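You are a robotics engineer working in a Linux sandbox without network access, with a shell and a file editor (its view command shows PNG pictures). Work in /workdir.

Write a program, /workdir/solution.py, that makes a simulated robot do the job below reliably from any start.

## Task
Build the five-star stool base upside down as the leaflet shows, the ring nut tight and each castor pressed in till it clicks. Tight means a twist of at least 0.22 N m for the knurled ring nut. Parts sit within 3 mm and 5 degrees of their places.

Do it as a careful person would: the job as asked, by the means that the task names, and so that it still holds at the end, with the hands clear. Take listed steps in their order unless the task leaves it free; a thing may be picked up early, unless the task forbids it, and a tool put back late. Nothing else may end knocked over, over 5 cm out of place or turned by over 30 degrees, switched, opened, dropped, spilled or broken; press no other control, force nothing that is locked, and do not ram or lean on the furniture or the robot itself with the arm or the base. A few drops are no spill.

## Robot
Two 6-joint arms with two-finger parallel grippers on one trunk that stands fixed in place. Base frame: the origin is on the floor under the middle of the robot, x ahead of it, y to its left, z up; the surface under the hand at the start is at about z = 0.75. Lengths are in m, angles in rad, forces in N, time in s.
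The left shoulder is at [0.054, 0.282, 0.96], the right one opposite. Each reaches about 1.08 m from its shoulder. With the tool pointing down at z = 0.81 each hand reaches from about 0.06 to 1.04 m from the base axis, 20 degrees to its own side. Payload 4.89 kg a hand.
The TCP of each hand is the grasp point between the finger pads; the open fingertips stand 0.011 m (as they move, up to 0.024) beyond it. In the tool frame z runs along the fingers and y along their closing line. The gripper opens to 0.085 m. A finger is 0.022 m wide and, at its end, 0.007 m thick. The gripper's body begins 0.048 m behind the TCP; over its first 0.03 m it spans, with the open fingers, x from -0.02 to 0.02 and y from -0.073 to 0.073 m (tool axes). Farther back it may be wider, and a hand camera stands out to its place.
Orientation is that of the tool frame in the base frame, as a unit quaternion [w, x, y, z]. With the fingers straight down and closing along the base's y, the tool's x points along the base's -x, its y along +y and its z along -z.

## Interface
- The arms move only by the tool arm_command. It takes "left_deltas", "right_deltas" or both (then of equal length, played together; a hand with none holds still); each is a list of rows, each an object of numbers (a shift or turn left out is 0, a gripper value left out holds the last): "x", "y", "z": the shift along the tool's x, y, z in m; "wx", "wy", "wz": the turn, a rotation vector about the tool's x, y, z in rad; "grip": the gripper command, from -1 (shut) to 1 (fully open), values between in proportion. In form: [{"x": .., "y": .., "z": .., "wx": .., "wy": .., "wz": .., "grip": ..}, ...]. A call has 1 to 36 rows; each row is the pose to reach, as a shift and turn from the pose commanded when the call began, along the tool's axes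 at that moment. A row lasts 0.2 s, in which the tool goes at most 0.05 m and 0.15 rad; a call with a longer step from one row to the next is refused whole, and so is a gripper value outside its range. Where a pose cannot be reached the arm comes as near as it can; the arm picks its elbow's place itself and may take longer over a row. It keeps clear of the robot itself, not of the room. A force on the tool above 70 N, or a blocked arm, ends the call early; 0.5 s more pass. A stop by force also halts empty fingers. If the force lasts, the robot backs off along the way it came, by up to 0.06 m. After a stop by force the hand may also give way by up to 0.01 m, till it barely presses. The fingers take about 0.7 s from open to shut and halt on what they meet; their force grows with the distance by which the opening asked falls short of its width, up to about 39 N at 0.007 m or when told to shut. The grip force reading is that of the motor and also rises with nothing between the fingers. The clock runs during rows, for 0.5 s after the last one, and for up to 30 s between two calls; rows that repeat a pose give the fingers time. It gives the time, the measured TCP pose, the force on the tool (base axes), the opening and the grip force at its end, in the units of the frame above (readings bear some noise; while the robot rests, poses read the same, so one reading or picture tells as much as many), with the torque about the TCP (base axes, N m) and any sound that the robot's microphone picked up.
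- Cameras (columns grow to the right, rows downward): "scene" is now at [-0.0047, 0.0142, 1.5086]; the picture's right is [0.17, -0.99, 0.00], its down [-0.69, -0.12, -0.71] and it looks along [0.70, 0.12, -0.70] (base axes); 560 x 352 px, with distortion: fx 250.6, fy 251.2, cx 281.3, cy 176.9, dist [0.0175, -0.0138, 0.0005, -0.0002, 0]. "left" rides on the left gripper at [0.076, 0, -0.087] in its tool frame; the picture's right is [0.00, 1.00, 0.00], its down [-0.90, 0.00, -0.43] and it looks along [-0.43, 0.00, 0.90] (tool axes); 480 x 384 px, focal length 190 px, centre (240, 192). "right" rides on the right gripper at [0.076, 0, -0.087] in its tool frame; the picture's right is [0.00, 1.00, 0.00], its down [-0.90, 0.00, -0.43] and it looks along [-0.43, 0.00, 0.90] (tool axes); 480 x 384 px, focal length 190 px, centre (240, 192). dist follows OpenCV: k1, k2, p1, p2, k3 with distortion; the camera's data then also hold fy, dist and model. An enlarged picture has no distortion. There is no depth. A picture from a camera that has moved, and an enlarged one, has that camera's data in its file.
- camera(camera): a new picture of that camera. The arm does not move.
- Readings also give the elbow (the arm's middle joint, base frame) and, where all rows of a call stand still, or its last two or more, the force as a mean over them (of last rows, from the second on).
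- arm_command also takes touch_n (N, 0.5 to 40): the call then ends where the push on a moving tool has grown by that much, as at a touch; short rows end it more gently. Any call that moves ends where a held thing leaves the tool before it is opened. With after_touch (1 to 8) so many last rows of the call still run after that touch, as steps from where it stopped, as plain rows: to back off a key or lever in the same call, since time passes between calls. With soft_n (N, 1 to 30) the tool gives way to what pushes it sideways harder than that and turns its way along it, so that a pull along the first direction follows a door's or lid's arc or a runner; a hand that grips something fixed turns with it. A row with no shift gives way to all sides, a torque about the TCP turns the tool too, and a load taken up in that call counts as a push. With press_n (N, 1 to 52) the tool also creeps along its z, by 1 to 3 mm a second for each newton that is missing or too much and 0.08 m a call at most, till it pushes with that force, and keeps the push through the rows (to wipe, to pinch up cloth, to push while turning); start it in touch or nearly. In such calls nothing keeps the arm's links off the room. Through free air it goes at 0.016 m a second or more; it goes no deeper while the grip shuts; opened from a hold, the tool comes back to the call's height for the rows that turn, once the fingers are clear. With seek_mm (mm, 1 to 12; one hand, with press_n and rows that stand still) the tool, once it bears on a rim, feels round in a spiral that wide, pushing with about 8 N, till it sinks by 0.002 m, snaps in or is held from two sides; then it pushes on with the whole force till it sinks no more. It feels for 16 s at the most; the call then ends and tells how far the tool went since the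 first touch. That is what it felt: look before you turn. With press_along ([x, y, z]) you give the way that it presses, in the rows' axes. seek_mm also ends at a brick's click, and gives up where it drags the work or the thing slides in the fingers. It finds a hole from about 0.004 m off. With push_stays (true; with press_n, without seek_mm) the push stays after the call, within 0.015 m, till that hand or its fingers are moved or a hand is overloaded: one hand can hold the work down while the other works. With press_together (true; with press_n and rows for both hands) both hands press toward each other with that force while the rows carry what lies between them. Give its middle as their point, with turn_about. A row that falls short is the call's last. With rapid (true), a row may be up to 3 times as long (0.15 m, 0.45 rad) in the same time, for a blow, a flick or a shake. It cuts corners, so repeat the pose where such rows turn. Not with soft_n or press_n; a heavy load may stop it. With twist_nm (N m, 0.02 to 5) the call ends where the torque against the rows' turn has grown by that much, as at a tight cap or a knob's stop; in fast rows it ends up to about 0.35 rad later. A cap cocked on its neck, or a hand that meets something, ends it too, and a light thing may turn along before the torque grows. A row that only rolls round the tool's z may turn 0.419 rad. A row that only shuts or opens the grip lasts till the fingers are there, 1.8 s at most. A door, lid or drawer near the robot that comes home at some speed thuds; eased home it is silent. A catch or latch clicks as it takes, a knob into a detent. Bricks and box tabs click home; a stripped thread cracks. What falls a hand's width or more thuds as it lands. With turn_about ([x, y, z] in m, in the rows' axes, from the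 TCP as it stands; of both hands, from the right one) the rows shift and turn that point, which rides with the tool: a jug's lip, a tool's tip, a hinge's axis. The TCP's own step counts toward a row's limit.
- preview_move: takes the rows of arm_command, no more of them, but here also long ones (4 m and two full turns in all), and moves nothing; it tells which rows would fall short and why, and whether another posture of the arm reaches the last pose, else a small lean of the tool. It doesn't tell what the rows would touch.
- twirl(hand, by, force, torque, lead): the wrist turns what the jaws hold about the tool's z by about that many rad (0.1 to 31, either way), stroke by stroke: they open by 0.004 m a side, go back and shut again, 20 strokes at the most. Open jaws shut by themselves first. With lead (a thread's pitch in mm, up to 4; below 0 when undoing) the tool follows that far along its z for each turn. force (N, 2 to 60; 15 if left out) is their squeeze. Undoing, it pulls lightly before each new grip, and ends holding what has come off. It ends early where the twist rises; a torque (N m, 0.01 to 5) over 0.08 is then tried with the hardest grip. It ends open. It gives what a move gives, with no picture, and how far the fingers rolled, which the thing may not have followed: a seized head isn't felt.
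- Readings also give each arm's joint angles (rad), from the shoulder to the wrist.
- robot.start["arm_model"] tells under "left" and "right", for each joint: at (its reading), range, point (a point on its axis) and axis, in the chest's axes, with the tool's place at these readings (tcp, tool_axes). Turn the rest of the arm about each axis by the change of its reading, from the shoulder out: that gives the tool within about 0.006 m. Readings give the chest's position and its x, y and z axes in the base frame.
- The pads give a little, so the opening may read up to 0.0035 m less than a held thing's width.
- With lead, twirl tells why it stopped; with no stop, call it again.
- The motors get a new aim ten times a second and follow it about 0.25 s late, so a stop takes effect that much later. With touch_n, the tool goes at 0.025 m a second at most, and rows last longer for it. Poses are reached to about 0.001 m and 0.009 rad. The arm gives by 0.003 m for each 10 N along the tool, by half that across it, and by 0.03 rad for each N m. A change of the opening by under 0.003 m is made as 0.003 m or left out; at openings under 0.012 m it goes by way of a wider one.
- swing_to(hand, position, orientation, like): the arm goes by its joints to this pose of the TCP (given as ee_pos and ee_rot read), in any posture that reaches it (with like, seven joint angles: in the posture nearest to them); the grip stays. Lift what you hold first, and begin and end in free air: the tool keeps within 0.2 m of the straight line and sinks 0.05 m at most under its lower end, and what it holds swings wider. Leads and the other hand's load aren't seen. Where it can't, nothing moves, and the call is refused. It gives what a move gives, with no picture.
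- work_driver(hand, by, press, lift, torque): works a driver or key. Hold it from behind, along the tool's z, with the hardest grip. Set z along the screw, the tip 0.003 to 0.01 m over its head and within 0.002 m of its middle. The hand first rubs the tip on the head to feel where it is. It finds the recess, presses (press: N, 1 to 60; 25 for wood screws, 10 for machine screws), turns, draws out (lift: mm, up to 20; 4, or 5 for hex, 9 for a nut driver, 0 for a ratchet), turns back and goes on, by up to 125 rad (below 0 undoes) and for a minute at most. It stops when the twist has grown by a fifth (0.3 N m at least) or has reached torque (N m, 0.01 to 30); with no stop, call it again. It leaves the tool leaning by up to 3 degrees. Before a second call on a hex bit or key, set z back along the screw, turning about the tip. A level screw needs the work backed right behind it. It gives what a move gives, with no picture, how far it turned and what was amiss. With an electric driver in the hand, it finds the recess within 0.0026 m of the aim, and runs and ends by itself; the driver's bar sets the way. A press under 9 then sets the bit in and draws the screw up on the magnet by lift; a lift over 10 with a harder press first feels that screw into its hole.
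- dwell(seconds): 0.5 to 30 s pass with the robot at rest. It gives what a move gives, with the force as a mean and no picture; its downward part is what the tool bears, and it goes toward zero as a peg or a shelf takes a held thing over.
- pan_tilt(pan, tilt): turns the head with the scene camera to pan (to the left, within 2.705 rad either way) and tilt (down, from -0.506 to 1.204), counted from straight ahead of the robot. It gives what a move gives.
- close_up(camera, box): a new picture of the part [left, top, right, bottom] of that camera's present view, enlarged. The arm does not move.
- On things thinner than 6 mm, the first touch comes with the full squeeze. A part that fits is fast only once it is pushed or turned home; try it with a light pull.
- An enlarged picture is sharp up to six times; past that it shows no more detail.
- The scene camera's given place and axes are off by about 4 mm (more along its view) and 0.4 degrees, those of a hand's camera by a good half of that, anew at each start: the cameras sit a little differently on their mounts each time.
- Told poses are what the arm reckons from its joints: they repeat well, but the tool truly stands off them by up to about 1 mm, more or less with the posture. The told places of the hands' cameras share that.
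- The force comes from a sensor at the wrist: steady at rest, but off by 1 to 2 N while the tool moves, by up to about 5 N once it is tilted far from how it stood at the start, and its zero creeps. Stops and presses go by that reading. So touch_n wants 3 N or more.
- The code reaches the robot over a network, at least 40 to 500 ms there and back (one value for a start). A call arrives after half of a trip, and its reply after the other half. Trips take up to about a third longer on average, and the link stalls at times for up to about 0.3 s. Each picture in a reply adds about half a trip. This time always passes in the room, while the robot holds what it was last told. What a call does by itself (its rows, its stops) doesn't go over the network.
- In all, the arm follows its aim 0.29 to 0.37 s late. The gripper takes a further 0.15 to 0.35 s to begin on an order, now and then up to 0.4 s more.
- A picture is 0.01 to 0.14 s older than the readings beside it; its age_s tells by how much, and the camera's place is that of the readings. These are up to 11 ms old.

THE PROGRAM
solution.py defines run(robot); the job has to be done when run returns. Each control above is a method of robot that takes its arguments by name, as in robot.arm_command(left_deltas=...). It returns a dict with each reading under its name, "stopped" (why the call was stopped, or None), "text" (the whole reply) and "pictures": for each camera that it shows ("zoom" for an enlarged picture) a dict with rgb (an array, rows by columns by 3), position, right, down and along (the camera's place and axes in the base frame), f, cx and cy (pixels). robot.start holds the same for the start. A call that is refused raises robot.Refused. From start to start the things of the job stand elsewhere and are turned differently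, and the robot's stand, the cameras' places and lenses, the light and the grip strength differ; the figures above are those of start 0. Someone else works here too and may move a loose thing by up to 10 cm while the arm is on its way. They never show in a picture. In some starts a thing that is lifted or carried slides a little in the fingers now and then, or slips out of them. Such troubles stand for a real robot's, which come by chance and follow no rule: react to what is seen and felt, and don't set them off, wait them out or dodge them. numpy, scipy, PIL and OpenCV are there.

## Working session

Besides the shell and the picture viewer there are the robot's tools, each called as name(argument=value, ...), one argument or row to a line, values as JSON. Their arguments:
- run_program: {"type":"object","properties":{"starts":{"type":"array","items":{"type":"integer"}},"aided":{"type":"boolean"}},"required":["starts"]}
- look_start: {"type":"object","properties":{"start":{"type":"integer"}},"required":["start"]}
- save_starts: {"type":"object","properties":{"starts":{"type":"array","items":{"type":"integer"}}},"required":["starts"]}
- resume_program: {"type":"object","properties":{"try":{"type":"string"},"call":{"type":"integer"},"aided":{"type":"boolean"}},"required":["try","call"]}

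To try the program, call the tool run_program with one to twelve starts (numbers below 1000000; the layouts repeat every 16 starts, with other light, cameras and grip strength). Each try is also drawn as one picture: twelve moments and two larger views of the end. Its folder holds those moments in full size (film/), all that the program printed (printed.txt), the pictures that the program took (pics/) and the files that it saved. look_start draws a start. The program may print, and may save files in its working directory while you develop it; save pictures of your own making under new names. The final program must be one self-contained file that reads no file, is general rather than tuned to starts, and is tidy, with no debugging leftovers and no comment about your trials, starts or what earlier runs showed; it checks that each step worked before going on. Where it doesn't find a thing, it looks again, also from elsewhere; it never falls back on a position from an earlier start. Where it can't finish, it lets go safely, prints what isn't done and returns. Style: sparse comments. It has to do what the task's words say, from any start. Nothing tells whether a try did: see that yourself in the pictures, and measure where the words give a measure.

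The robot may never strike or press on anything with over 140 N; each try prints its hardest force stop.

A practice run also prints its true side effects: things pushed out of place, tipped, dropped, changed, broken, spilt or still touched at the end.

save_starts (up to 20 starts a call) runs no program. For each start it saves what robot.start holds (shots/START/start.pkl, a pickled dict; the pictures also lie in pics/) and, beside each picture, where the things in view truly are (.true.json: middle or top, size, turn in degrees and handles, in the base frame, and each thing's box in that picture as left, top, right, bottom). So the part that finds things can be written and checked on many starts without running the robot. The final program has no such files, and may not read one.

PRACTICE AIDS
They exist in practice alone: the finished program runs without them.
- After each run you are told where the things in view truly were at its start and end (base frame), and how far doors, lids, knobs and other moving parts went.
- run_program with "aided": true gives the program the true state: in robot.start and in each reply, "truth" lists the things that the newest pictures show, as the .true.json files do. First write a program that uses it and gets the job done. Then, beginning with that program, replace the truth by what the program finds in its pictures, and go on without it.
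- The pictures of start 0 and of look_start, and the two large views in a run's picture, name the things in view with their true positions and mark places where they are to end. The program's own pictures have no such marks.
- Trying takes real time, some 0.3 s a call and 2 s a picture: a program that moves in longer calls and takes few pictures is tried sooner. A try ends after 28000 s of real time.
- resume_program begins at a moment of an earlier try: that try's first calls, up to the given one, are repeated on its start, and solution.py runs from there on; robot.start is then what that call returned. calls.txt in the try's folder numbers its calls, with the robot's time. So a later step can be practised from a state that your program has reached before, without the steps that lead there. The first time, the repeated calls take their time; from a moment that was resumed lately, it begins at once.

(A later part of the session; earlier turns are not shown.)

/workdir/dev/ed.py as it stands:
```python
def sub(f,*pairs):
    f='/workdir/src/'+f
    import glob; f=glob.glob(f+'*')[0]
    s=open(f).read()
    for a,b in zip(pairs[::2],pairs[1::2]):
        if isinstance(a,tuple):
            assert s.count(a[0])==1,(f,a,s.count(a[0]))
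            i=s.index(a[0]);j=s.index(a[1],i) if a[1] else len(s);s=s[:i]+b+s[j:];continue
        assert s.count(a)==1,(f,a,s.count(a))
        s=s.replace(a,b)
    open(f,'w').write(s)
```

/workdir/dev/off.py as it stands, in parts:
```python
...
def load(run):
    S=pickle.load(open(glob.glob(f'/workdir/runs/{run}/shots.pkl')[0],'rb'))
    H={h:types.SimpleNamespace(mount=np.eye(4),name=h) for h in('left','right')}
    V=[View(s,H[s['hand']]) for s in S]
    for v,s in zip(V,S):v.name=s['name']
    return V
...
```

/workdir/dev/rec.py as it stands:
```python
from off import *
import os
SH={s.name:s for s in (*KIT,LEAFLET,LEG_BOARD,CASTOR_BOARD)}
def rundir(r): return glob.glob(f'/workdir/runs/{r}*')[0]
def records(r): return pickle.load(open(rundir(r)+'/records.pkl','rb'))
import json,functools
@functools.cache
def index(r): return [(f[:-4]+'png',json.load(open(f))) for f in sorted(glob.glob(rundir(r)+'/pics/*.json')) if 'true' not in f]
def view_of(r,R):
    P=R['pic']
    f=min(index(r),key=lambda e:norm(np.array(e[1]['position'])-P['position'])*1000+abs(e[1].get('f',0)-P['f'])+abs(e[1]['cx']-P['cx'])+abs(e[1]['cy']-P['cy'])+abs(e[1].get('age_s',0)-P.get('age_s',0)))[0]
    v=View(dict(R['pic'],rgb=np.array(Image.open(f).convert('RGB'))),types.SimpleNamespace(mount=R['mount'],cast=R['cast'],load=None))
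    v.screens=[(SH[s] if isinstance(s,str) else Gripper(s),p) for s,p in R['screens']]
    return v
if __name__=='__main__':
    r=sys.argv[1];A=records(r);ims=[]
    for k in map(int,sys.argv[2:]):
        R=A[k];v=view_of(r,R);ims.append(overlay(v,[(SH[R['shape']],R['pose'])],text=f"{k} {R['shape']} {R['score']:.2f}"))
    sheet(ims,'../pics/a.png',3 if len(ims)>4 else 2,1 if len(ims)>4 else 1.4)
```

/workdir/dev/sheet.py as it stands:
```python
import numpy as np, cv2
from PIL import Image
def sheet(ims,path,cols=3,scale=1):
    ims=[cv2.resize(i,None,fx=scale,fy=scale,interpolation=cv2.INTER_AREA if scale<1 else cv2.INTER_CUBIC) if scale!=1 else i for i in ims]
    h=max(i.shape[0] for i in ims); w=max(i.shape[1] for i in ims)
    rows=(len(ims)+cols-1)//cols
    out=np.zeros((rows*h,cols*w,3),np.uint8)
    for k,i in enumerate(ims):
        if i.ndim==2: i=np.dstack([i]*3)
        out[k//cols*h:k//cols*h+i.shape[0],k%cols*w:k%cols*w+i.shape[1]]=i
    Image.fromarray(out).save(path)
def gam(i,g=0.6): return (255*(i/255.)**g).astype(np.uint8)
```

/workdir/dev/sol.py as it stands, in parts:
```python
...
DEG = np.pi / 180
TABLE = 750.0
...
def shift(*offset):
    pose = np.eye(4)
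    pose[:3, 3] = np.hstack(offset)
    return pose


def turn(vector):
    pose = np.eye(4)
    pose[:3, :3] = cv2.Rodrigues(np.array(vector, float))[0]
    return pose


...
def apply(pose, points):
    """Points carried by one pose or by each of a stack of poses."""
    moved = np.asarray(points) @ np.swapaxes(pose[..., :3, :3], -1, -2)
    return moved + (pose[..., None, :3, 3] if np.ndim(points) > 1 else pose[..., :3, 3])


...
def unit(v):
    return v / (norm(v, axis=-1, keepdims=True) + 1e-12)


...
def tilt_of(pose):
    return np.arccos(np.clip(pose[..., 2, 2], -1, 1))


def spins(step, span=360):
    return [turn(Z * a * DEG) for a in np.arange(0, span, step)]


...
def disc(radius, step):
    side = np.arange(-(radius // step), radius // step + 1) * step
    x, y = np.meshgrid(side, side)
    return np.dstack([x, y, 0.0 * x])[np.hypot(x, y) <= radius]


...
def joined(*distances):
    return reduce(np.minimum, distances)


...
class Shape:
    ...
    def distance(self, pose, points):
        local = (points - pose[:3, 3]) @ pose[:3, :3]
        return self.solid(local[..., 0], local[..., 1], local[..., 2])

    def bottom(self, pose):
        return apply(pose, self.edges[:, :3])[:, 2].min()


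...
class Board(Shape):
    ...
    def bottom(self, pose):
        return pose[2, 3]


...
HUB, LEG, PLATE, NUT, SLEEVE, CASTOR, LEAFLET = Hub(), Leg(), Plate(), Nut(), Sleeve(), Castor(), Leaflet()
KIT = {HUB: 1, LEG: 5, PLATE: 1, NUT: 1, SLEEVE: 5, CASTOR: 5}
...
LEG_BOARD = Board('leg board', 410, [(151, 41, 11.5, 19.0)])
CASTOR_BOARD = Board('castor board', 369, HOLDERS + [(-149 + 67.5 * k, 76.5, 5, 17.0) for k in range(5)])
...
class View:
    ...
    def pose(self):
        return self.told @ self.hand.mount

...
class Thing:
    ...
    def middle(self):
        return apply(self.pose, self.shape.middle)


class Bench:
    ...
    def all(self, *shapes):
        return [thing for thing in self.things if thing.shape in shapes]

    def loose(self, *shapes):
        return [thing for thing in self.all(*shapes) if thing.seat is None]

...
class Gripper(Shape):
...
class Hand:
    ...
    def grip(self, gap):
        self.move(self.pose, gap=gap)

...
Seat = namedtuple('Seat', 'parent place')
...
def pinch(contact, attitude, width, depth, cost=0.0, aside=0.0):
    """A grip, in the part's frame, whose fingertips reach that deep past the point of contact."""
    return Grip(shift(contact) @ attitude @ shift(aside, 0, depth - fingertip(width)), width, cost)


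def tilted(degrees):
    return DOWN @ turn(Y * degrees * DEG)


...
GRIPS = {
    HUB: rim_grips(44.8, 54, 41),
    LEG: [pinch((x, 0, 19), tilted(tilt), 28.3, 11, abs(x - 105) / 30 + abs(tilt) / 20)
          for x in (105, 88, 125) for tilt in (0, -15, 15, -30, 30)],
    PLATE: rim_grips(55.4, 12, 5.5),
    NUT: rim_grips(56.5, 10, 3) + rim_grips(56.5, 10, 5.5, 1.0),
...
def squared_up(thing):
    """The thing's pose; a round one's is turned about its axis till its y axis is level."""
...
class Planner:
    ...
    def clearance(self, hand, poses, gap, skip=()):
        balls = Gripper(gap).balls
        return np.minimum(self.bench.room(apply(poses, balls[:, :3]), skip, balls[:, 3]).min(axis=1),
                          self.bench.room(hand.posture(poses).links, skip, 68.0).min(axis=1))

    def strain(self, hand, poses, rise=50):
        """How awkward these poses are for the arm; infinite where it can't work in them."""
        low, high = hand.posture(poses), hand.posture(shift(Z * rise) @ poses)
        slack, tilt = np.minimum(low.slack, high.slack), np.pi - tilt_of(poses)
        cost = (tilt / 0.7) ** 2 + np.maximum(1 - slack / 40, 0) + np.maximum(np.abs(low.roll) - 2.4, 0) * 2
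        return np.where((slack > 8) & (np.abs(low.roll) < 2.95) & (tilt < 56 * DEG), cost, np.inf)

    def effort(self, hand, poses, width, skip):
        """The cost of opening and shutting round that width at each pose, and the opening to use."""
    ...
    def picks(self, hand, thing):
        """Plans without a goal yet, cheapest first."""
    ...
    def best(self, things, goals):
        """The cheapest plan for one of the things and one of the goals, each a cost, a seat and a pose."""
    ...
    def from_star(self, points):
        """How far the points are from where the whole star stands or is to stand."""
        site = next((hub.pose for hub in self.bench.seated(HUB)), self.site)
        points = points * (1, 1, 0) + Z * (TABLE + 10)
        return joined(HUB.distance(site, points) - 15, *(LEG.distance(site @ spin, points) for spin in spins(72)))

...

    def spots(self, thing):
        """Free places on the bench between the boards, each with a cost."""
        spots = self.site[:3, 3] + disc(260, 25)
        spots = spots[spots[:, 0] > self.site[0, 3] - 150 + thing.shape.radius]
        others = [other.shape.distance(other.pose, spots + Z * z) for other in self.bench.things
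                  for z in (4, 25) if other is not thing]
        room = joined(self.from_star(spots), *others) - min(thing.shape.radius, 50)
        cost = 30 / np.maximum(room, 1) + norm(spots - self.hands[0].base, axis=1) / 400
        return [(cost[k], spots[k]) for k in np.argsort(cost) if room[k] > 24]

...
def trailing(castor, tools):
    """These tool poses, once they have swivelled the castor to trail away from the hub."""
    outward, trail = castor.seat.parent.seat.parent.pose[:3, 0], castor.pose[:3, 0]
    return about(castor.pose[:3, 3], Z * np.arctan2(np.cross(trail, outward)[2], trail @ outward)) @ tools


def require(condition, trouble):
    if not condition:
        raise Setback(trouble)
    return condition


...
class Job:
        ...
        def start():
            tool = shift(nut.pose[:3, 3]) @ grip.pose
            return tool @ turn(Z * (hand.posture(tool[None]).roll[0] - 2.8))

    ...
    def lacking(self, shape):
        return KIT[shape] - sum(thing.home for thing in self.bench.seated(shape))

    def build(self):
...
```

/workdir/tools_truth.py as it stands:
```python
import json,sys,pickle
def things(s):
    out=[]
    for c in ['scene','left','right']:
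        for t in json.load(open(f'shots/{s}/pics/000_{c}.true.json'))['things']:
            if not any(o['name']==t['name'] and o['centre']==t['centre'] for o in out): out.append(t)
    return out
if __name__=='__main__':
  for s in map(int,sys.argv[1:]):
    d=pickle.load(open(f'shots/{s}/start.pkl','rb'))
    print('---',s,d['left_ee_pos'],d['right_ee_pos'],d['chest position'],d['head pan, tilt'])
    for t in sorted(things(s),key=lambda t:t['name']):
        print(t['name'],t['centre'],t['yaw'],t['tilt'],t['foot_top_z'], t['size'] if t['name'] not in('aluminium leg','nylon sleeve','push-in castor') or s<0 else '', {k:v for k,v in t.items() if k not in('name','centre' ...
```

```bash
cd /workdir/dev && export OMP_NUM_THREADS=1 OPENBLAS_NUM_THREADS=1 && time python3 s1.py | cut -c1-250; cat > dry.py <<'EOF'
from off import *
import sol, multiprocessing as mp
SH={s.name:s for s in (*KIT,LEAFLET,LEG_BOARD,CASTOR_BOARD)}
class Dry(Job):
    def survey(self): pass
    def let_go(self): pass
    def tighten(self,t): t.home=True
    def regrip(self,t):
        t.pose=trailing(t,t.pose); t.home=True; self.left.parked,self.right.parked=False,True
    def carry(self,things,choose):
        t0=time.process_time()
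        p=require(choose(things),f'no way {things[0].shape.name} '+' '.join(f'{t.middle.round()}/{tilt_of(t.pose)/DEG:.0f}' for t in things));t=p.thing
        tl=tilt_of(t.pose)/DEG
        if not p.seat and t.shape is not HUB or p.cost>5.5 or VERB: self.out.append(f"{t.shape.name[:4]}{t.middle[:2].round()}/{tl:.0f} {p.hand.name[0]} c{p.cost:.1f} {180-tilt_of(t.pose@p.grip.pose)/DEG:.0f}>{180-tilt_of(p.goal@p.grip.pose)/DEG:.0f} {'seat' if p.seat else 'SPOT'}{p.goal[:2,3].round()}/{tilt_of(p.goal)/DEG:.0f} {time.process_time()-t0:.0f}s")
        t.pose=p.goal
        for h in self.hands: h.parked=h is not p.hand
        if p.seat: t.seat=p.seat;t.home=t.shape not in(NUT,CASTOR)
        elif t.shape is HUB: t.seat,t.home=Seat(None,p.goal),True
def one(s):
    job=Dry(types.SimpleNamespace(start=pickle.load(open(f'/workdir/shots/{s%16}/start.pkl','rb')),Refused=KeyError));job.out=[]
    sol.log=lambda *a:job.out.append('!!'+str(a[1])) if a[0]=='SETBACK' else None
    sol.print=lambda *a:None
    job.bench.things=[Thing(SH[n],p) for n,p in pickle.load(open(f'found/{s}_0.pkl','rb'))]
    job.left.calibrated=True
    job.build()
    return f'{s} lacking {[job.lacking(k) for k in KIT]}\n   '+'\n   '.join(job.out[:14])
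VERB=False
if __name__=='__main__':
    for o in mp.Pool(2).imap(one,[int(a) for a in sys.argv[1:]] or range(16,32)): print(o,flush=True)
EOF
time python3 dry.py
```

```text
16/0 25s  | 0.98 0.72 0.97 | hub .87 | leg .86 .85 .84 .85 .83 | ret .95 | rin .91 | sle .98 .96 .94 .89 .82 | cas .93 .88 .79 .77/3 .72
17/0 24s  | 0.95 0.78 0.96 | hub .92 | leg .88/3 .83 .86 .84/3 .82 | ret .94 | rin .90 | sle .98 .98/6 .87 .84 .84 | cas .90 .87 .74 .77/81 .60/3
18/0 26s  | 0.97 0.77 0.96 | hub .96 | leg .85 .88/6 .79 .70 .81 | ret .92 | rin .92 | sle .98/5 .92 .91 .86 .91/11 | cas .88 .82 .73 .78/72 .82/68
19/0 22s  | 0.97 0.88 0.95 | hub .90 | leg .89/7 .83 .85 .82 .89/3 | ret .95 | rin .93 | sle .98 .98 .89 .86 .85 | cas .85 .84 .82 .81 .76
20/0 22s  | 0.92 0.78 0.93 | hub .91 | leg .85 .83 .85 .84 .76 | ret .89 | rin .88 | sle .98 .98/7 .86 .87/8 .75/80 | cas .83 .84 .77 .77 .82/67
21/0 22s  | 0.93 0.79 0.82 | hub .89 | leg .90 .90 .90 .81/2 .81 | ret .94 | rin .91/13 | sle .98 .98/6 .91 .87 .83 | cas .87 .85/95 .78 .85/82 .69
22/0 22s  | 0.94 0.77 0.97 | hub .88 | leg .86 .89 .89 .85 .85 | ret .92 | rin .93 | sle .98 .96 .92 .87 .80/79 | cas .96 .96 .91 .77 .75/92
23/0 24s  | 0.97 0.82 0.96 | hub .92 | leg .86 .85 .83 .81 .91/4 | ret .93 | rin .91 | sle .98 .96 .90 .87 .73/79 | cas .85 .87 .82/3 .83/85 .72
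24/0 21s  | 0.84 0.79 0.93 | hub .93 | leg .89 .90 .87 .87 .83 | ret .89/8 | rin .85/16 | sle .95 .89 .91/83 .86 .78 | cas .88/3 .76 .78 .77 .78
     BAD castor true [549. -72. 778.] tilt 88 got [533. -64. 776.] 90
25/0 21s  | 0.84 0.84 0.88 | hub .88 | leg .84 .88/6 .80 .78 .76 | ret .85/8 | rin .91 | sle .98 .94 .94 .87 .82 | cas .91 .81 .82 .73 .73
26/0 24s  | 0.96 0.84 0.94 | hub .94 | leg .88 .85 .87 .84 .85 | ret .92 | rin .88/10 | sle .97/7 .93 .96 .82 .81 | cas .84/92 .73 .73 .72 .66/173
     BAD castor true [ 574. -241.  777.] tilt 68 got [ 618. -116.  784.] 92
27/0 24s  | 0.94 0.86 0.93 | hub .94 | leg .86 .83 .85 .78 .80 | ret .88 | rin .92/14 | sle .98 .92 .90 .87 .85 | cas .94 .90 .81/97 .82/82 .84/96
28/0 23s  | 0.97 0.63 0.97 | hub .85 | leg .83/4 .82 .77 .76 .69 | ret .92 | rin .91 | sle .97 .91 .92/79 .86 .84 | cas .85 .82 .81 .79 .63/105
     BAD castor true [ 565. -301.  782.] tilt 95 got [ 542. -335.  779.] 105
29/0 21s  | 0.93 0.89 0.93 | hub .93 | leg .88 .88 .85 .82 .81 | ret .94 | rin .90 | sle .98 .86 .86 .92/80 .74/79 | cas .81/107 .80 .76 .79/87 .71
30/0 26s  | 0.83 0.8 0.97 | hub .95 | leg .88 .88 .88 .82 .83 | ret .95 | rin .94 | sle .93 .85 .84 .83 .82 | cas .81 .82 .83 .74 .74
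31/0 24s  | 0.93 0.86 0.97 | hub .89 | leg .88/6 .83 .79 .76 .81 | ret .92 | rin .87/11 | sle .98 .90 .88/81 .84 .85 | cas .77 .79 .67 .72 .61
     BAD castor true [ 570. -202.  783.] tilt 100 got [ 541. -201.  774.] 90
16 lacking [0, 0, 0, 0, 0, 0]
   slee[796. -11.]/0 l c1.8 0>0 SPOT[669. 331.]/0 1s
   cast[ 806. -265.]/90 r c6.4 42>51 seat[562.  68.]/0 0s
   cast[1022. -106.]/90 r c8.4 30>30 SPOT[935.  -2.]/90 0s
   cast[919.  56.]/90 l c5.7 42>48 seat[912. 181.]/0 0s
17 lacking [0, 0, 0, 0, 0, 0]
   cast[ 623. -208.]/90 r c5.5 42>48 seat[578. 114.]/0 1s
   cast[ 765. -222.]/90 r c7.8 42>51 seat[927. 228.]/0 0s
18 lacking [0, 0, 0, 0, 0, 0]
   slee[805. -21.]/0 l c1.8 0>0 SPOT[665. 280.]/0 1s
   cast[ 652. -118.]/90 r c5.6 42>48 seat[908. 130.]/0 0s
   cast[ 933. -246.]/90 r c7.4 42>51 seat[559. 243.]/0 0s
19 lacking [0, 0, 0, 0, 0, 0]
   cast[ 686. -187.]/90 l c6.5 52>53 seat[786. 412.]/0 1s
   cast[ 622. -128.]/90 l c5.7 42>51 seat[571. 342.]/0 1s
   cast[ 951. -164.]/90 r c8.0 42>51 seat[571. 115.]/0 0s
   cast[ 863. -113.]/90 l c5.1 15>15 SPOT[954. 324.]/90 0s
20 lacking [0, 0, 0, 0, 1, 5]
   slee[728.  13.]/80 r c4.0 30>30 SPOT[685.  60.]/80 0s
   slee[672.  67.]/80 r c4.0 30>30 SPOT[685.  60.]/80 0s
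   slee[672.  67.]/80 r c4.0 30>30 SPOT[685.  60.]/80 0s
   slee[672.  67.]/80 r c4.0 30>30 SPOT[685.  60.]/80 0s
   slee[672.  67.]/80 r c4.0 30>30 SPOT[685.  60.]/80 0s
   slee[672.  67.]/80 r c4.0 30>30 SPOT[685.  60.]/80 0s
   slee[672.  67.]/80 r c4.0 30>30 SPOT[685.  60.]/80 0s
   slee[672.  67.]/80 r c4.0 30>30 SPOT[685.  60.]/80 0s
   slee[672.  67.]/80 r c4.0 30>30 SPOT[685.  60.]/80 0s
   slee[672.  67.]/80 r c4.0 30>30 SPOT[685.  60.]/80 0s
   slee[672.  67.]/80 r c4.0 30>30 SPOT[685.  60.]/80 0s
   slee[672.  67.]/80 r c4.0 30>30 SPOT[685.  60.]/80 0s
   slee[672.  67.]/80 r c4.0 30>30 SPOT[685.  60.]/80 0s
   slee[672.  67.]/80 r c4.0 30>30 SPOT[685.  60.]/80 0s
21 lacking [0, 0, 0, 0, 0, 0]
   cast[ 893. -226.]/90 r c5.7 42>48 seat[554.   5.]/0 1s
   cast[ 648. -341.]/82 l c6.2 31>51 seat[554. 232.]/0 0s
   cast[ 641. -214.]/95 r c6.9 47>48 seat[904. 119.]/0 0s
22 lacking [0, 0, 0, 0, 1, 5]
   !!no way sleeve [ 954. -110.  760.]/79
   !!no way sleeve [ 954. -110.  760.]/79
   !!no way sleeve [ 954. -110.  760.]/79
   !!no way sleeve [ 954. -110.  760.]/79
23 lacking [0, 0, 0, 0, 1, 5]
   ring[790. 369.]/0 l c3.4 0>0 SPOT[675. 330.]/0 0s
   slee[549. -94.]/79 r c4.2 29>30 SPOT[689. 334.]/80 0s
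   slee[675. 330.]/80 r c4.3 30>30 SPOT[689. 334.]/80 0s
   slee[675. 330.]/80 r c4.3 30>30 SPOT[689. 334.]/80 0s
   slee[675. 330.]/80 r c4.3 30>30 SPOT[689. 334.]/80 0s
   slee[675. 330.]/80 r c4.3 30>30 SPOT[689. 334.]/80 0s
   slee[675. 330.]/80 r c4.3 30>30 SPOT[689. 334.]/80 0s
   slee[675. 330.]/80 r c4.3 30>30 SPOT[689. 334.]/80 0s
   slee[675. 330.]/80 r c4.3 30>30 SPOT[689. 334.]/80 0s
   slee[675. 330.]/80 r c4.3 30>30 SPOT[689. 334.]/80 0s
   slee[675. 330.]/80 r c4.3 30>30 SPOT[689. 334.]/80 0s
   slee[675. 330.]/80 r c4.3 30>30 SPOT[689. 334.]/80 0s
   slee[675. 330.]/80 r c4.3 30>30 SPOT[689. 334.]/80 0s
   slee[675. 330.]/80 r c4.3 30>30 SPOT[689. 334.]/80 0s
24 lacking [0, 0, 0, 0, 1, 5]
   slee[551.  23.]/83 l c4.4 33>30 SPOT[692. 432.]/80 0s
   slee[677. 432.]/80 l c4.1 30>30 SPOT[692. 432.]/80 0s
   slee[677. 432.]/80 l c4.1 30>30 SPOT[692. 432.]/80 0s
   slee[677. 432.]/80 l c4.1 30>30 SPOT[692. 432.]/80 0s
   slee[677. 432.]/80 l c4.1 30>30 SPOT[692. 432.]/80 0s
   slee[677. 432.]/80 l c4.1 30>30 SPOT[692. 432.]/80 0s
   slee[677. 432.]/80 l c4.1 30>30 SPOT[692. 432.]/80 0s
   slee[677. 432.]/80 l c4.1 30>30 SPOT[692. 432.]/80 0s
   slee[677. 432.]/80 l c4.1 30>30 SPOT[692. 432.]/80 0s
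   slee[677. 432.]/80 l c4.1 30>30 SPOT[692. 432.]/80 0s
   slee[677. 432.]/80 l c4.1 30>30 SPOT[692. 432.]/80 0s
   slee[677. 432.]/80 l c4.1 30>30 SPOT[692. 432.]/80 0s
   slee[677. 432.]/80 l c4.1 30>30 SPOT[692. 432.]/80 0s
   slee[677. 432.]/80 l c4.1 30>30 SPOT[692. 432.]/80 0s
25 lacking [0, 0, 0, 0, 0, 0]
   cast[ 794. -208.]/90 l c5.7 42>51 seat[633. 408.]/0 1s
   cast[ 699. -136.]/90 l c5.7 42>51 seat[860. 400.]/0 1s
   cast[ 650. -197.]/90 r c5.5 42>48 seat[555. 195.]/0 0s
   cast[1002.  -90.]/90 r c7.0 30>30 SPOT[893.  69.]/90 0s
   cast[841.  98.]/90 l c6.4 42>51 seat[922. 182.]/0 0s
26 lacking [0, 0, 0, 0, 0, 0]
   cast[ 741. -216.]/90 r c6.1 42>48 seat[786.  38.]/0 1s
   cast[ 632. -126.]/92 r c7.6 50>53 seat[570. 108.]/0 1s
   cast[1019. -120.]/90 r c8.8 30>30 SPOT[902.  36.]/90 0s
   cast[902.  96.]/90 l c6.2 42>51 seat[570. 335.]/0 0s
   cast[546. 492.]/173 l c8.4 45>42 SPOT[918. 288.]/90 0s
27 lacking [0, 0, 0, 0, 0, 0]
   cast[ 700. -187.]/82 r c5.6 34>48 seat[576. 117.]/0 1s
   cast[ 617. -245.]/96 r c7.2 49>48 seat[576. 344.]/0 0s
   cast[ 976. -141.]/97 r c8.4 23>30 SPOT[932.  45.]/90 0s
   cast[932. 105.]/90 l c6.2 42>51 seat[925. 230.]/0 0s
28 lacking [0, 0, 0, 0, 1, 5]
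   slee[773. -69.]/79 r c3.7 29>30 SPOT[683. 277.]/80 0s
   slee[668. 280.]/80 r c3.8 30>30 SPOT[683. 277.]/80 0s
   slee[668. 280.]/80 r c3.8 30>30 SPOT[683. 277.]/80 0s
   slee[668. 280.]/80 r c3.8 30>30 SPOT[683. 277.]/80 0s
   slee[668. 280.]/80 r c3.8 30>30 SPOT[683. 277.]/80 0s
   slee[668. 280.]/80 r c3.8 30>30 SPOT[683. 277.]/80 0s
   slee[668. 280.]/80 r c3.8 30>30 SPOT[683. 277.]/80 0s
   slee[668. 280.]/80 r c3.8 30>30 SPOT[683. 277.]/80 0s
   slee[668. 280.]/80 r c3.8 30>30 SPOT[683. 277.]/80 0s
   slee[668. 280.]/80 r c3.8 30>30 SPOT[683. 277.]/80 0s
   slee[668. 280.]/80 r c3.8 30>30 SPOT[683. 277.]/80 0s
   slee[668. 280.]/80 r c3.8 30>30 SPOT[683. 277.]/80 0s
   slee[668. 280.]/80 r c3.8 30>30 SPOT[683. 277.]/80 0s
   slee[668. 280.]/80 r c3.8 30>30 SPOT[683. 277.]/80 0s
29 lacking [0, 0, 0, 0, 2, 5]
   slee[549. -93.]/80 l c4.1 30>30 SPOT[698. 374.]/80 0s
   slee[684. 374.]/80 l c4.1 30>30 SPOT[698. 374.]/80 0s
   slee[684. 374.]/80 l c4.1 30>30 SPOT[698. 374.]/80 0s
   slee[684. 374.]/80 l c4.1 30>30 SPOT[698. 374.]/80 0s
   slee[684. 374.]/80 l c4.1 30>30 SPOT[698. 374.]/80 0s
   slee[684. 374.]/80 l c4.1 30>30 SPOT[698. 374.]/80 0s
   slee[684. 374.]/80 l c4.1 30>30 SPOT[698. 374.]/80 0s
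   slee[684. 374.]/80 l c4.1 30>30 SPOT[698. 374.]/80 0s
   slee[684. 374.]/80 l c4.1 30>30 SPOT[698. 374.]/80 0s
   slee[684. 374.]/80 l c4.1 30>30 SPOT[698. 374.]/80 0s
   slee[684. 374.]/80 l c4.1 30>30 SPOT[698. 374.]/80 0s
   slee[684. 374.]/80 l c4.1 30>30 SPOT[698. 374.]/80 0s
   slee[684. 374.]/80 l c4.1 30>30 SPOT[698. 374.]/80 0s
   slee[684. 374.]/80 l c4.1 30>30 SPOT[698. 374.]/80 0s
30 lacking [0, 0, 0, 0, 0, 1]
   slee[821. 123.]/0 l c1.9 0>0 SPOT[676. 482.]/0 1s
   cast[ 620. -123.]/90 r c6.1 42>48 seat[786. 148.]/0 1s
   cast[837. -28.]/90 r c7.2 42>51 seat[570. 218.]/0 0s
   !!no way castor [1002.  -31.  773.]/90
   !!no way castor [1002.  -31.  773.]/90
   !!no way castor [1002.  -31.  773.]/90
   !!no way castor [1002.  -31.  773.]/90
31 lacking [0, 0, 0, 0, 1, 5]
   slee[646.  25.]/81 l c4.0 31>30 SPOT[688. 373.]/80 0s
   slee[675. 380.]/80 l c4.0 30>30 SPOT[688. 373.]/80 0s
   slee[675. 380.]/80 l c4.0 30>30 SPOT[688. 373.]/80 0s
   slee[675. 380.]/80 l c4.0 30>30 SPOT[688. 373.]/80 0s
   slee[675. 380.]/80 l c4.0 30>30 SPOT[688. 373.]/80 0s
   slee[675. 380.]/80 l c4.0 30>30 SPOT[688. 373.]/80 0s
   slee[675. 380.]/80 l c4.0 30>30 SPOT[688. 373.]/80 0s
   slee[675. 380.]/80 l c4.0 30>30 SPOT[688. 373.]/80 0s
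   slee[675. 380.]/80 l c4.0 30>30 SPOT[688. 373.]/80 0s
   slee[675. 380.]/80 l c4.0 30>30 SPOT[688. 373.]/80 0s
   slee[675. 380.]/80 l c4.0 30>30 SPOT[688. 373.]/80 0s
   slee[675. 380.]/80 l c4.0 30>30 SPOT[688. 373.]/80 0s
   slee[675. 380.]/80 l c4.0 30>30 SPOT[688. 373.]/80 0s
   slee[675. 380.]/80 l c4.0 30>30 SPOT[688. 373.]/80 0s
real	3m8.792s
user	6m10.757s
sys	0m1.851s

real	0m56.750s
user	1m44.902s
sys	0m3.075s
```

```bash
cd /workdir/dev && cat > t9.py <<'EOF'
from dry import *
s=20
job=Dry(types.SimpleNamespace(start=pickle.load(open(f'/workdir/shots/{s%16}/start.pkl','rb')),Refused=KeyError));job.out=[]
job.bench.things=[Thing(SH[n],p) for n,p in pickle.load(open(f'found/{s}_0.pkl','rb'))]
t=[t for t in job.bench.all(SLEEVE) if tilt_of(t.pose)>1][0]
P=job.planner
for h in job.hands:
  for p in P.picks(h,t)[:12]:
    goals=np.array([shift(700,300,750)@s for s in spins(15)])
    tools=goals@p.grip.pose
    b=Gripper(23).balls
    print(h.name,round(p.cost,1),round(180-tilt_of(t.pose@p.grip.pose)/DEG),round(180-tilt_of(p.grip.pose)/DEG),P.strain(h,tools).min(),P.effort(h,tools,23,[t])[0].min(),(apply(tools[0],b[:,:3])[:,2]-b[:,3]).min())
EOF
python3 t9.py
```

```text
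left 1.6 30 50 1.5541705091158597 2.0319268992413835 756.2793508616636
left 2.1 40 40 0.9946691258341508 1.387587375320492 757.6351760294206
left 2.3 30 50 1.5541705091158597 1.8509189451846866 760.1095730772586
right 1.6 30 50 1.5541705091158597 2.0319268992413835 756.2793508616636
right 2.3 30 50 1.5541705091158597 1.8509189451846866 760.1095730772586
right 2.7 40 40 0.9946691258341508 1.387587375320492 757.6351760294206
```

```bash
cd /workdir/dev && export OMP_NUM_THREADS=1 OPENBLAS_NUM_THREADS=1 && cat > e1.py <<'EOF'
from ed import sub
sub('60',
("    SLEEVE: [pinch(Z * 21.75", "    CASTOR: [PRESS"),
"""    SLEEVE: [*sleeve_grips()],
""",
"def tread_grips():", '''def sleeve_grips():
    """Grips on the flange, and on the tube for a sleeve that stands on its head."""
    for spin, tilt in product(spins(15), range(-170, 181, 10)):
        if abs(tilt) > 130:
            yield pinch(Z * 9, spin @ tilted(tilt), 16, 4)
        elif abs(tilt) > 25:
            yield from (pinch(Z * 21.75, spin @ tilted(tilt), 23, 3.5, aside=aside) for aside in (0, -2, 2))
        else:
            yield pinch(Z * 21.75, spin @ tilted(tilt), 23, 5)


def tread_grips():''',
"goals.append((cost + 0.7 * k + 2 * outward", "goals.append((cost + k * (5 if shape.round else 0.7) + 2 * outward")
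EOF
python3 e1.py; python3 dry.py 20 22 23 24 28 29 31; cat > t9.py <<'EOF'
from dry import *
s=30
job=Dry(types.SimpleNamespace(start=pickle.load(open(f'/workdir/shots/{s%16}/start.pkl','rb')),Refused=KeyError));job.out=[]
job.bench.things=[Thing(SH[n],p) for n,p in pickle.load(open(f'found/{s}_0.pkl','rb'))]
job.left.calibrated=True;job.build()
t=job.bench.loose(CASTOR)[0];print(t.middle,t.pose,job.bench.all(LEAFLET)[0].pose)
P=job.planner
print(P.spots(t))
for h in job.hands:
  for p in P.picks(h,t)[:6]:
    print(h.name,round(p.cost,1),round(180-tilt_of(t.pose@p.grip.pose)/DEG),round(180-tilt_of(p.grip.pose)/DEG))
EOF
python3 t9.py
```

```text
20 lacking [0, 0, 0, 0, 0, 0]
   cast[ 724. -143.]/90 r c5.7 42>48 seat[566. 104.]/0 1s
   cast[ 796. -219.]/90 r c6.2 42>48 seat[566. 331.]/0 0s
   cast[ 951. -154.]/67 r c8.0 26>51 seat[915. 217.]/0 0s
22 lacking [0, 0, 0, 0, 1, 5]
   !!no way sleeve [ 954. -110.  760.]/79
   !!no way sleeve [ 954. -110.  760.]/79
   !!no way sleeve [ 954. -110.  760.]/79
   !!no way sleeve [ 954. -110.  760.]/79
23 lacking [0, 0, 0, 0, 0, 0]
   ring[790. 369.]/0 l c3.4 0>0 SPOT[675. 330.]/0 0s
   cast[ 649. -220.]/85 l c5.7 39>51 seat[784. 363.]/0 1s
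   cast[ 798. -256.]/90 r c5.7 42>48 seat[569.  66.]/0 1s
   cast[ 738. -177.]/90 r c6.2 42>48 seat[918. 180.]/0 0s
   cast[ 982. -166.]/90 r c7.3 30>30 SPOT[952.  25.]/90 0s
   cast[900.  55.]/90 r c5.8 42>51 seat[569. 293.]/0 0s
24 lacking [0, 0, 0, 0, 0, 0]
   slee[551.  23.]/83 l c5.9 33>50 seat[787.  99.]/0 0s
   cast[642. -59.]/90 l c5.7 42>51 seat[920. 282.]/0 1s
   cast[ 731. -154.]/90 r c6.0 42>48 seat[787.  99.]/0 1s
   cast[546. -53.]/90 l c6.2 46>51 seat[571. 169.]/0 0s
28 lacking [0, 0, 0, 0, 0, 0]
   slee[773. -69.]/79 r c4.6 29>50 SPOT[668. 280.]/0 0s
   cast[ 748. -197.]/90 l c5.7 42>48 seat[778. 314.]/0 1s
   cast[ 760. -325.]/90 r c6.1 42>48 seat[562.  17.]/0 1s
   cast[ 932. -239.]/90 r c7.0 42>48 seat[911. 130.]/0 1s
   cast[ 552. -322.]/105 l c7.0 56>51 seat[562. 244.]/0 0s
29 lacking [0, 0, 0, 0, 0, 0]
   cast[ 676. -254.]/90 l c5.8 42>51 seat[578. 337.]/0 1s
   cast[ 564. -180.]/87 l c5.9 36>51 seat[927. 224.]/0 1s
   cast[ 934. -170.]/90 r c6.1 42>48 seat[793.  40.]/0 0s
   cast[ 675. -154.]/107 r c6.4 53>54 seat[578. 110.]/0 0s
31 lacking [0, 0, 0, 0, 0, 0]
   cast[ 867. -125.]/90 l c5.6 42>51 seat[918. 230.]/0 0s
   cast[ 754. -208.]/90 r c6.0 42>48 seat[785.  47.]/0 0s
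   cast[ 990. -124.]/90 r c8.4 30>30 SPOT[901.  45.]/90 0s
   cast[900. 105.]/90 l c4.6 0>0 SPOT[958. 371.]/90 0s
   cast[900. 355.]/90 l c6.4 42>51 seat[569. 117.]/0 0s
site [726.25 331.53 750.  ] 0.0 0.5616125366154253
site [726.25 331.53 750.  ] 0.0 0.5616125366154253
Trying again: no way castor [1002.  -31.  773.]/90.
SETBACK no way castor [1002.  -31.  773.]/90
Trying again: no way castor [1002.  -31.  773.]/90.
SETBACK no way castor [1002.  -31.  773.]/90
Trying again: no way castor [1002.  -31.  773.]/90.
SETBACK no way castor [1002.  -31.  773.]/90
Trying again: no way castor [1002.  -31.  773.]/90.
SETBACK no way castor [1002.  -31.  773.]/90
[1001.52  -31.38  772.89] [[  0.9   -0.     0.44 961.57]
 [  0.44   0.    -0.9   13.74]
 [ -0.     1.     0.   772.89]
 [  0.     0.     0.     1.  ]] [[   0.99    0.14   -0.   1064.29]
 [  -0.14    0.99    0.    300.84]
 [   0.     -0.      1.    750.  ]
 [   0.      0.      0.      1.  ]]
[(np.float64(2.730670952953617), array([926.25, 456.53, 750.  ])), (np.float64(2.732350762238491), array([901.25, 456.53, 750.  ])), (np.float64(2.7755122082728696), array([951.25, 456.53, 750.  ])), (np.float64(2.7918166749296947), array([926.25, 206.53, 750.  ])), (np.float64(2.795158001792574), array([901.25, 206.53, 750.  ])), (np.float64(2.868653389259126), array([876.25, 431.53, 750.  ])), (np.float64(2.920495990648194), array([876.25, 231.53, 750.  ])), (np.float64(2.9613468566987895), array([951.25, 206.53, 750.  ])), (np.float64(2.9687378153544137), array([901.25, 481.53, 750.  ])), (np.float64(2.9917402400686237), array([901.25, 181.53, 750.  ])), (np.float64(2.992998468611334), array([901.25, 431.53, 750.  ])), (np.float64(3.0200373382983057), array([876.25, 456.53, 750.  ])), (np.float64(3.037707415122182), array([926.25, 481.53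, 750.  ])), (np.float64(3.043425742934846), array([901.25, 231.53, 750.  ])), (np.float64(3.0441256757908626), array([951.25, 431.53, 750.  ])), (np.float64(3.0483815110504118), array([926.25, 181.53, 750.  ])), (np.float64(3.0845943075785627), array([876.25, 206.53, 750.  ])), (np.float64(3.085807890025723), array([926.25, 431.53, 750.  ])), (np.float64(3.0919335402626427), array([951.25, 231.53, 750.  ])), (np.float64(3.1348919649484084), array([926.25, 231.53, 750.  ]))]
right 5.6 42 70
right 5.8 42 70
right 6.0 42 110
right 6.0 30 104
right 6.1 52 67
right 6.1 42 70
```

```bash
cd /workdir/dev && export OMP_NUM_THREADS=1 OPENBLAS_NUM_THREADS=1 && cat > e1.py <<'EOF'
from ed import sub
sub('60',
'''    """Grips on the flange, and on the tube for a sleeve that stands on its head."""
''','''    """Grips end to end, on the tube of a sleeve that stands on its head, and on the flange."""
    yield from (pinch(Z * 11.75, spin @ turn(X * side * 90 * DEG), 23.5, 1, 2) for spin in spins(10) for side in (-1, 1))
''',
("    def spots(self, thing):", None),
'''    def free_places(self, thing):
        """Ways to lay the thing on the bench clear of the star, the cheaper the handier for the left hand."""
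        shape, base, taken = thing.shape, self.hands[0].base, [thing.middle]

        def room(points):
            points = points * (1, 1, 0) + Z * TABLE
            return joined(self.from_star(points), *(other.shape.distance(other.pose, points + Z * z)
                                                    for other in self.bench.things for z in (4, 25) if other is not thing))

        spots = self.site[:3, 3] + disc(320, 20)
        spots = spots[spots[:, 0] > self.site[0, 3] - 150 + shape.radius]
        margins = room(spots) - min(shape.radius, 35)
        costs = 30 / np.maximum(margins, 1) + norm(spots - base, axis=1) / 400
        for k in np.argsort(costs):
            if margins[k] > 24 and all(norm(spots[k] - other) > 60 for other in taken):
                taken.append(spots[k])
                for (n, rest), spin in product(enumerate(shape.rests[:2 if shape.round else 4]), spins(15)):
                    pose = spin @ rest @ shift(-shape.middle)
                    pose = shift(spots[k] - Z * shape.bottom(pose)) @ pose
                    if shape.radius < 35 or room(apply(pose, shape.hull)).min() > 23:
                        yield costs[k] + n * (5 if shape.round else 0.7) + 2 * unit(spots[k] - base) @ pose[:3, 2], None, pose

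    def aside(self, things):
        """A plan that lays one of the things on a free place."""
        for thing in sorted(things, key=self.bench.failures):
            if plan := self.best([thing], list(self.free_places(thing))):
                return plan


''')
EOF
python3 e1.py; time python3 dry.py | grep -v " seat"
```

```text
16 lacking [0, 0, 0, 0, 0, 0]
   slee[796. -11.]/0 l c1.8 0>0 SPOT[639. 341.]/0 1s
   cast[1022. -106.]/90 r c6.4 30>30 SPOT[702. -21.]/90 2s
17 lacking [0, 0, 0, 0, 0, 0]
18 lacking [0, 0, 0, 0, 0, 0]
   slee[805. -21.]/0 l c1.8 0>0 SPOT[635. 290.]/0 1s
19 lacking [0, 0, 0, 0, 0, 0]
   cast[ 863. -113.]/90 r c4.0 0>0 SPOT[725.  53.]/90 2s
   cast[667.  69.]/90 l c3.5 0>0 SPOT[725. 405.]/90 2s
20 lacking [0, 0, 0, 0, 0, 0]
21 lacking [0, 0, 0, 0, 0, 0]
22 lacking [0, 0, 0, 0, 1, 5]
   !!no way sleeve [ 954. -110.  760.]/79
   !!no way sleeve [ 954. -110.  760.]/79
   !!no way sleeve [ 954. -110.  760.]/79
   !!no way sleeve [ 954. -110.  760.]/79
23 lacking [0, 0, 0, 0, 0, 0]
   ring[790. 369.]/0 l c3.4 0>0 SPOT[665. 340.]/0 1s
   cast[ 982. -166.]/90 r c5.2 15>15 SPOT[717. -10.]/90 2s
24 lacking [0, 0, 0, 0, 0, 0]
25 lacking [0, 0, 0, 0, 0, 0]
   cast[1002.  -90.]/90 r c6.8 30>30 SPOT[904.  46.]/90 3s
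26 lacking [0, 0, 0, 0, 0, 0]
   cast[1019. -120.]/90 r c6.8 30>30 SPOT[709.  19.]/90 2s
   cast[546. 492.]/173 l c7.3 45>42 SPOT[719.  92.]/90 2s
27 lacking [0, 0, 0, 0, 0, 0]
   cast[ 976. -141.]/97 r c5.7 23>30 SPOT[715.  28.]/90 2s
28 lacking [0, 0, 0, 0, 0, 0]
   slee[773. -69.]/79 r c4.6 29>50 SPOT[638. 290.]/0 0s
29 lacking [0, 0, 0, 0, 0, 0]
30 lacking [0, 0, 0, 0, 0, 0]
   slee[821. 123.]/0 l c1.9 0>0 SPOT[666. 492.]/0 1s
   cast[1002.  -31.]/90 r c10.2 30>30 SPOT[636. 119.]/90 2s
31 lacking [0, 0, 0, 0, 0, 0]
   cast[ 990. -124.]/90 r c6.1 30>30 SPOT[708.  28.]/90 1s
real	1m1.579s
user	1m57.394s
sys	0m3.335s
```

```bash
cd /workdir/dev && export OMP_NUM_THREADS=1 OPENBLAS_NUM_THREADS=1 && cat > t9.py <<'EOF'
from dry import *
s=22
job=Dry(types.SimpleNamespace(start=pickle.load(open(f'/workdir/shots/{s%16}/start.pkl','rb')),Refused=KeyError));job.out=[]
job.bench.things=[Thing(SH[n],p) for n,p in pickle.load(open(f'found/{s}_0.pkl','rb'))]
t=[t for t in job.bench.all(SLEEVE) if tilt_of(t.pose)>1][0]
B=job.bench.all(CASTOR_BOARD)[0]
print(t.pose, inv(B.pose)@t.pose, SLEEVE.bottom(t.pose))
P=job.planner;h=job.right
t.pose=squared_up(t)
G=GRIPS[SLEEVE];poses=t.pose@np.array([g.pose for g in G]);k=np.flatnonzero((abs(poses[:,2,1])<.45)&np.isfinite(P.strain(h,poses)))
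for j,a,b in zip(k,P.clearance(h,poses[k],23,[t]),P.clearance(h,poses[k],31,[t])):
    if min(a,b)>-3: print(G[j].width,round(180-tilt_of(poses[j])/DEG),round(poses[j,2,1],2),a.round(1),b.round(1),end=' | ')
EOF
python3 t9.py; cat s2.py; python3 ../tools_truth.py 6 2>/dev/null | grep -i sleeve || (cd ..; python3 tools_truth.py 6 | grep -i sleeve)
```

```text
[[   0.13    0.47    0.87  941.06]
 [  -0.17    0.88   -0.45 -103.62]
 [  -0.98   -0.09    0.19  757.55]
 [   0.      0.      0.      1.  ]] [[  0.12   0.54   0.84 189.85]
 [ -0.18   0.84  -0.51   0.94]
 [ -0.98  -0.09   0.19   7.56]
 [  0.     0.     0.     1.  ]] 750.1265409805096
from s1 import *
from rec import SH
ims=[]
for a in sys.argv[2:]:
    s,rnd=int(a.split('/')[0]),int((a+'/0').split('/')[1])
    job,W,T=setup(s,rnd);F=[(SH[n],p) for n,p in pickle.load(open(f'/workdir/dev/found/{s}_{rnd}.pkl','rb'))]
    for k in sys.argv[1].split(','):
        v=(W+T)[int(k)];ims.append(overlay(v,F,text=a))
sheet(ims,'/workdir/pics/a.png',3 if len(ims)>4 else 2,1.1 if len(ims)>4 else 1.5)
nylon sleeve [0.629, -0.051, 0.771] -111.0 0 [0.759, 0.782]  
nylon sleeve [0.594, -0.137, 0.771] -3.0 0 [0.759, 0.782]  
nylon sleeve [0.758, -0.118, 0.771] 51.0 0 [0.759, 0.782]  
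nylon sleeve [0.983, -0.009, 0.762] 146.0 0 [0.75, 0.773]  
nylon sleeve [0.951, -0.109, 0.759] -151.0 80 [0.744, 0.775]  
```

```bash
cd /workdir/dev && export OMP_NUM_THREADS=1 OPENBLAS_NUM_THREADS=1 && python3 s2.py 8,9 22 28
```

```text
(no output)
```

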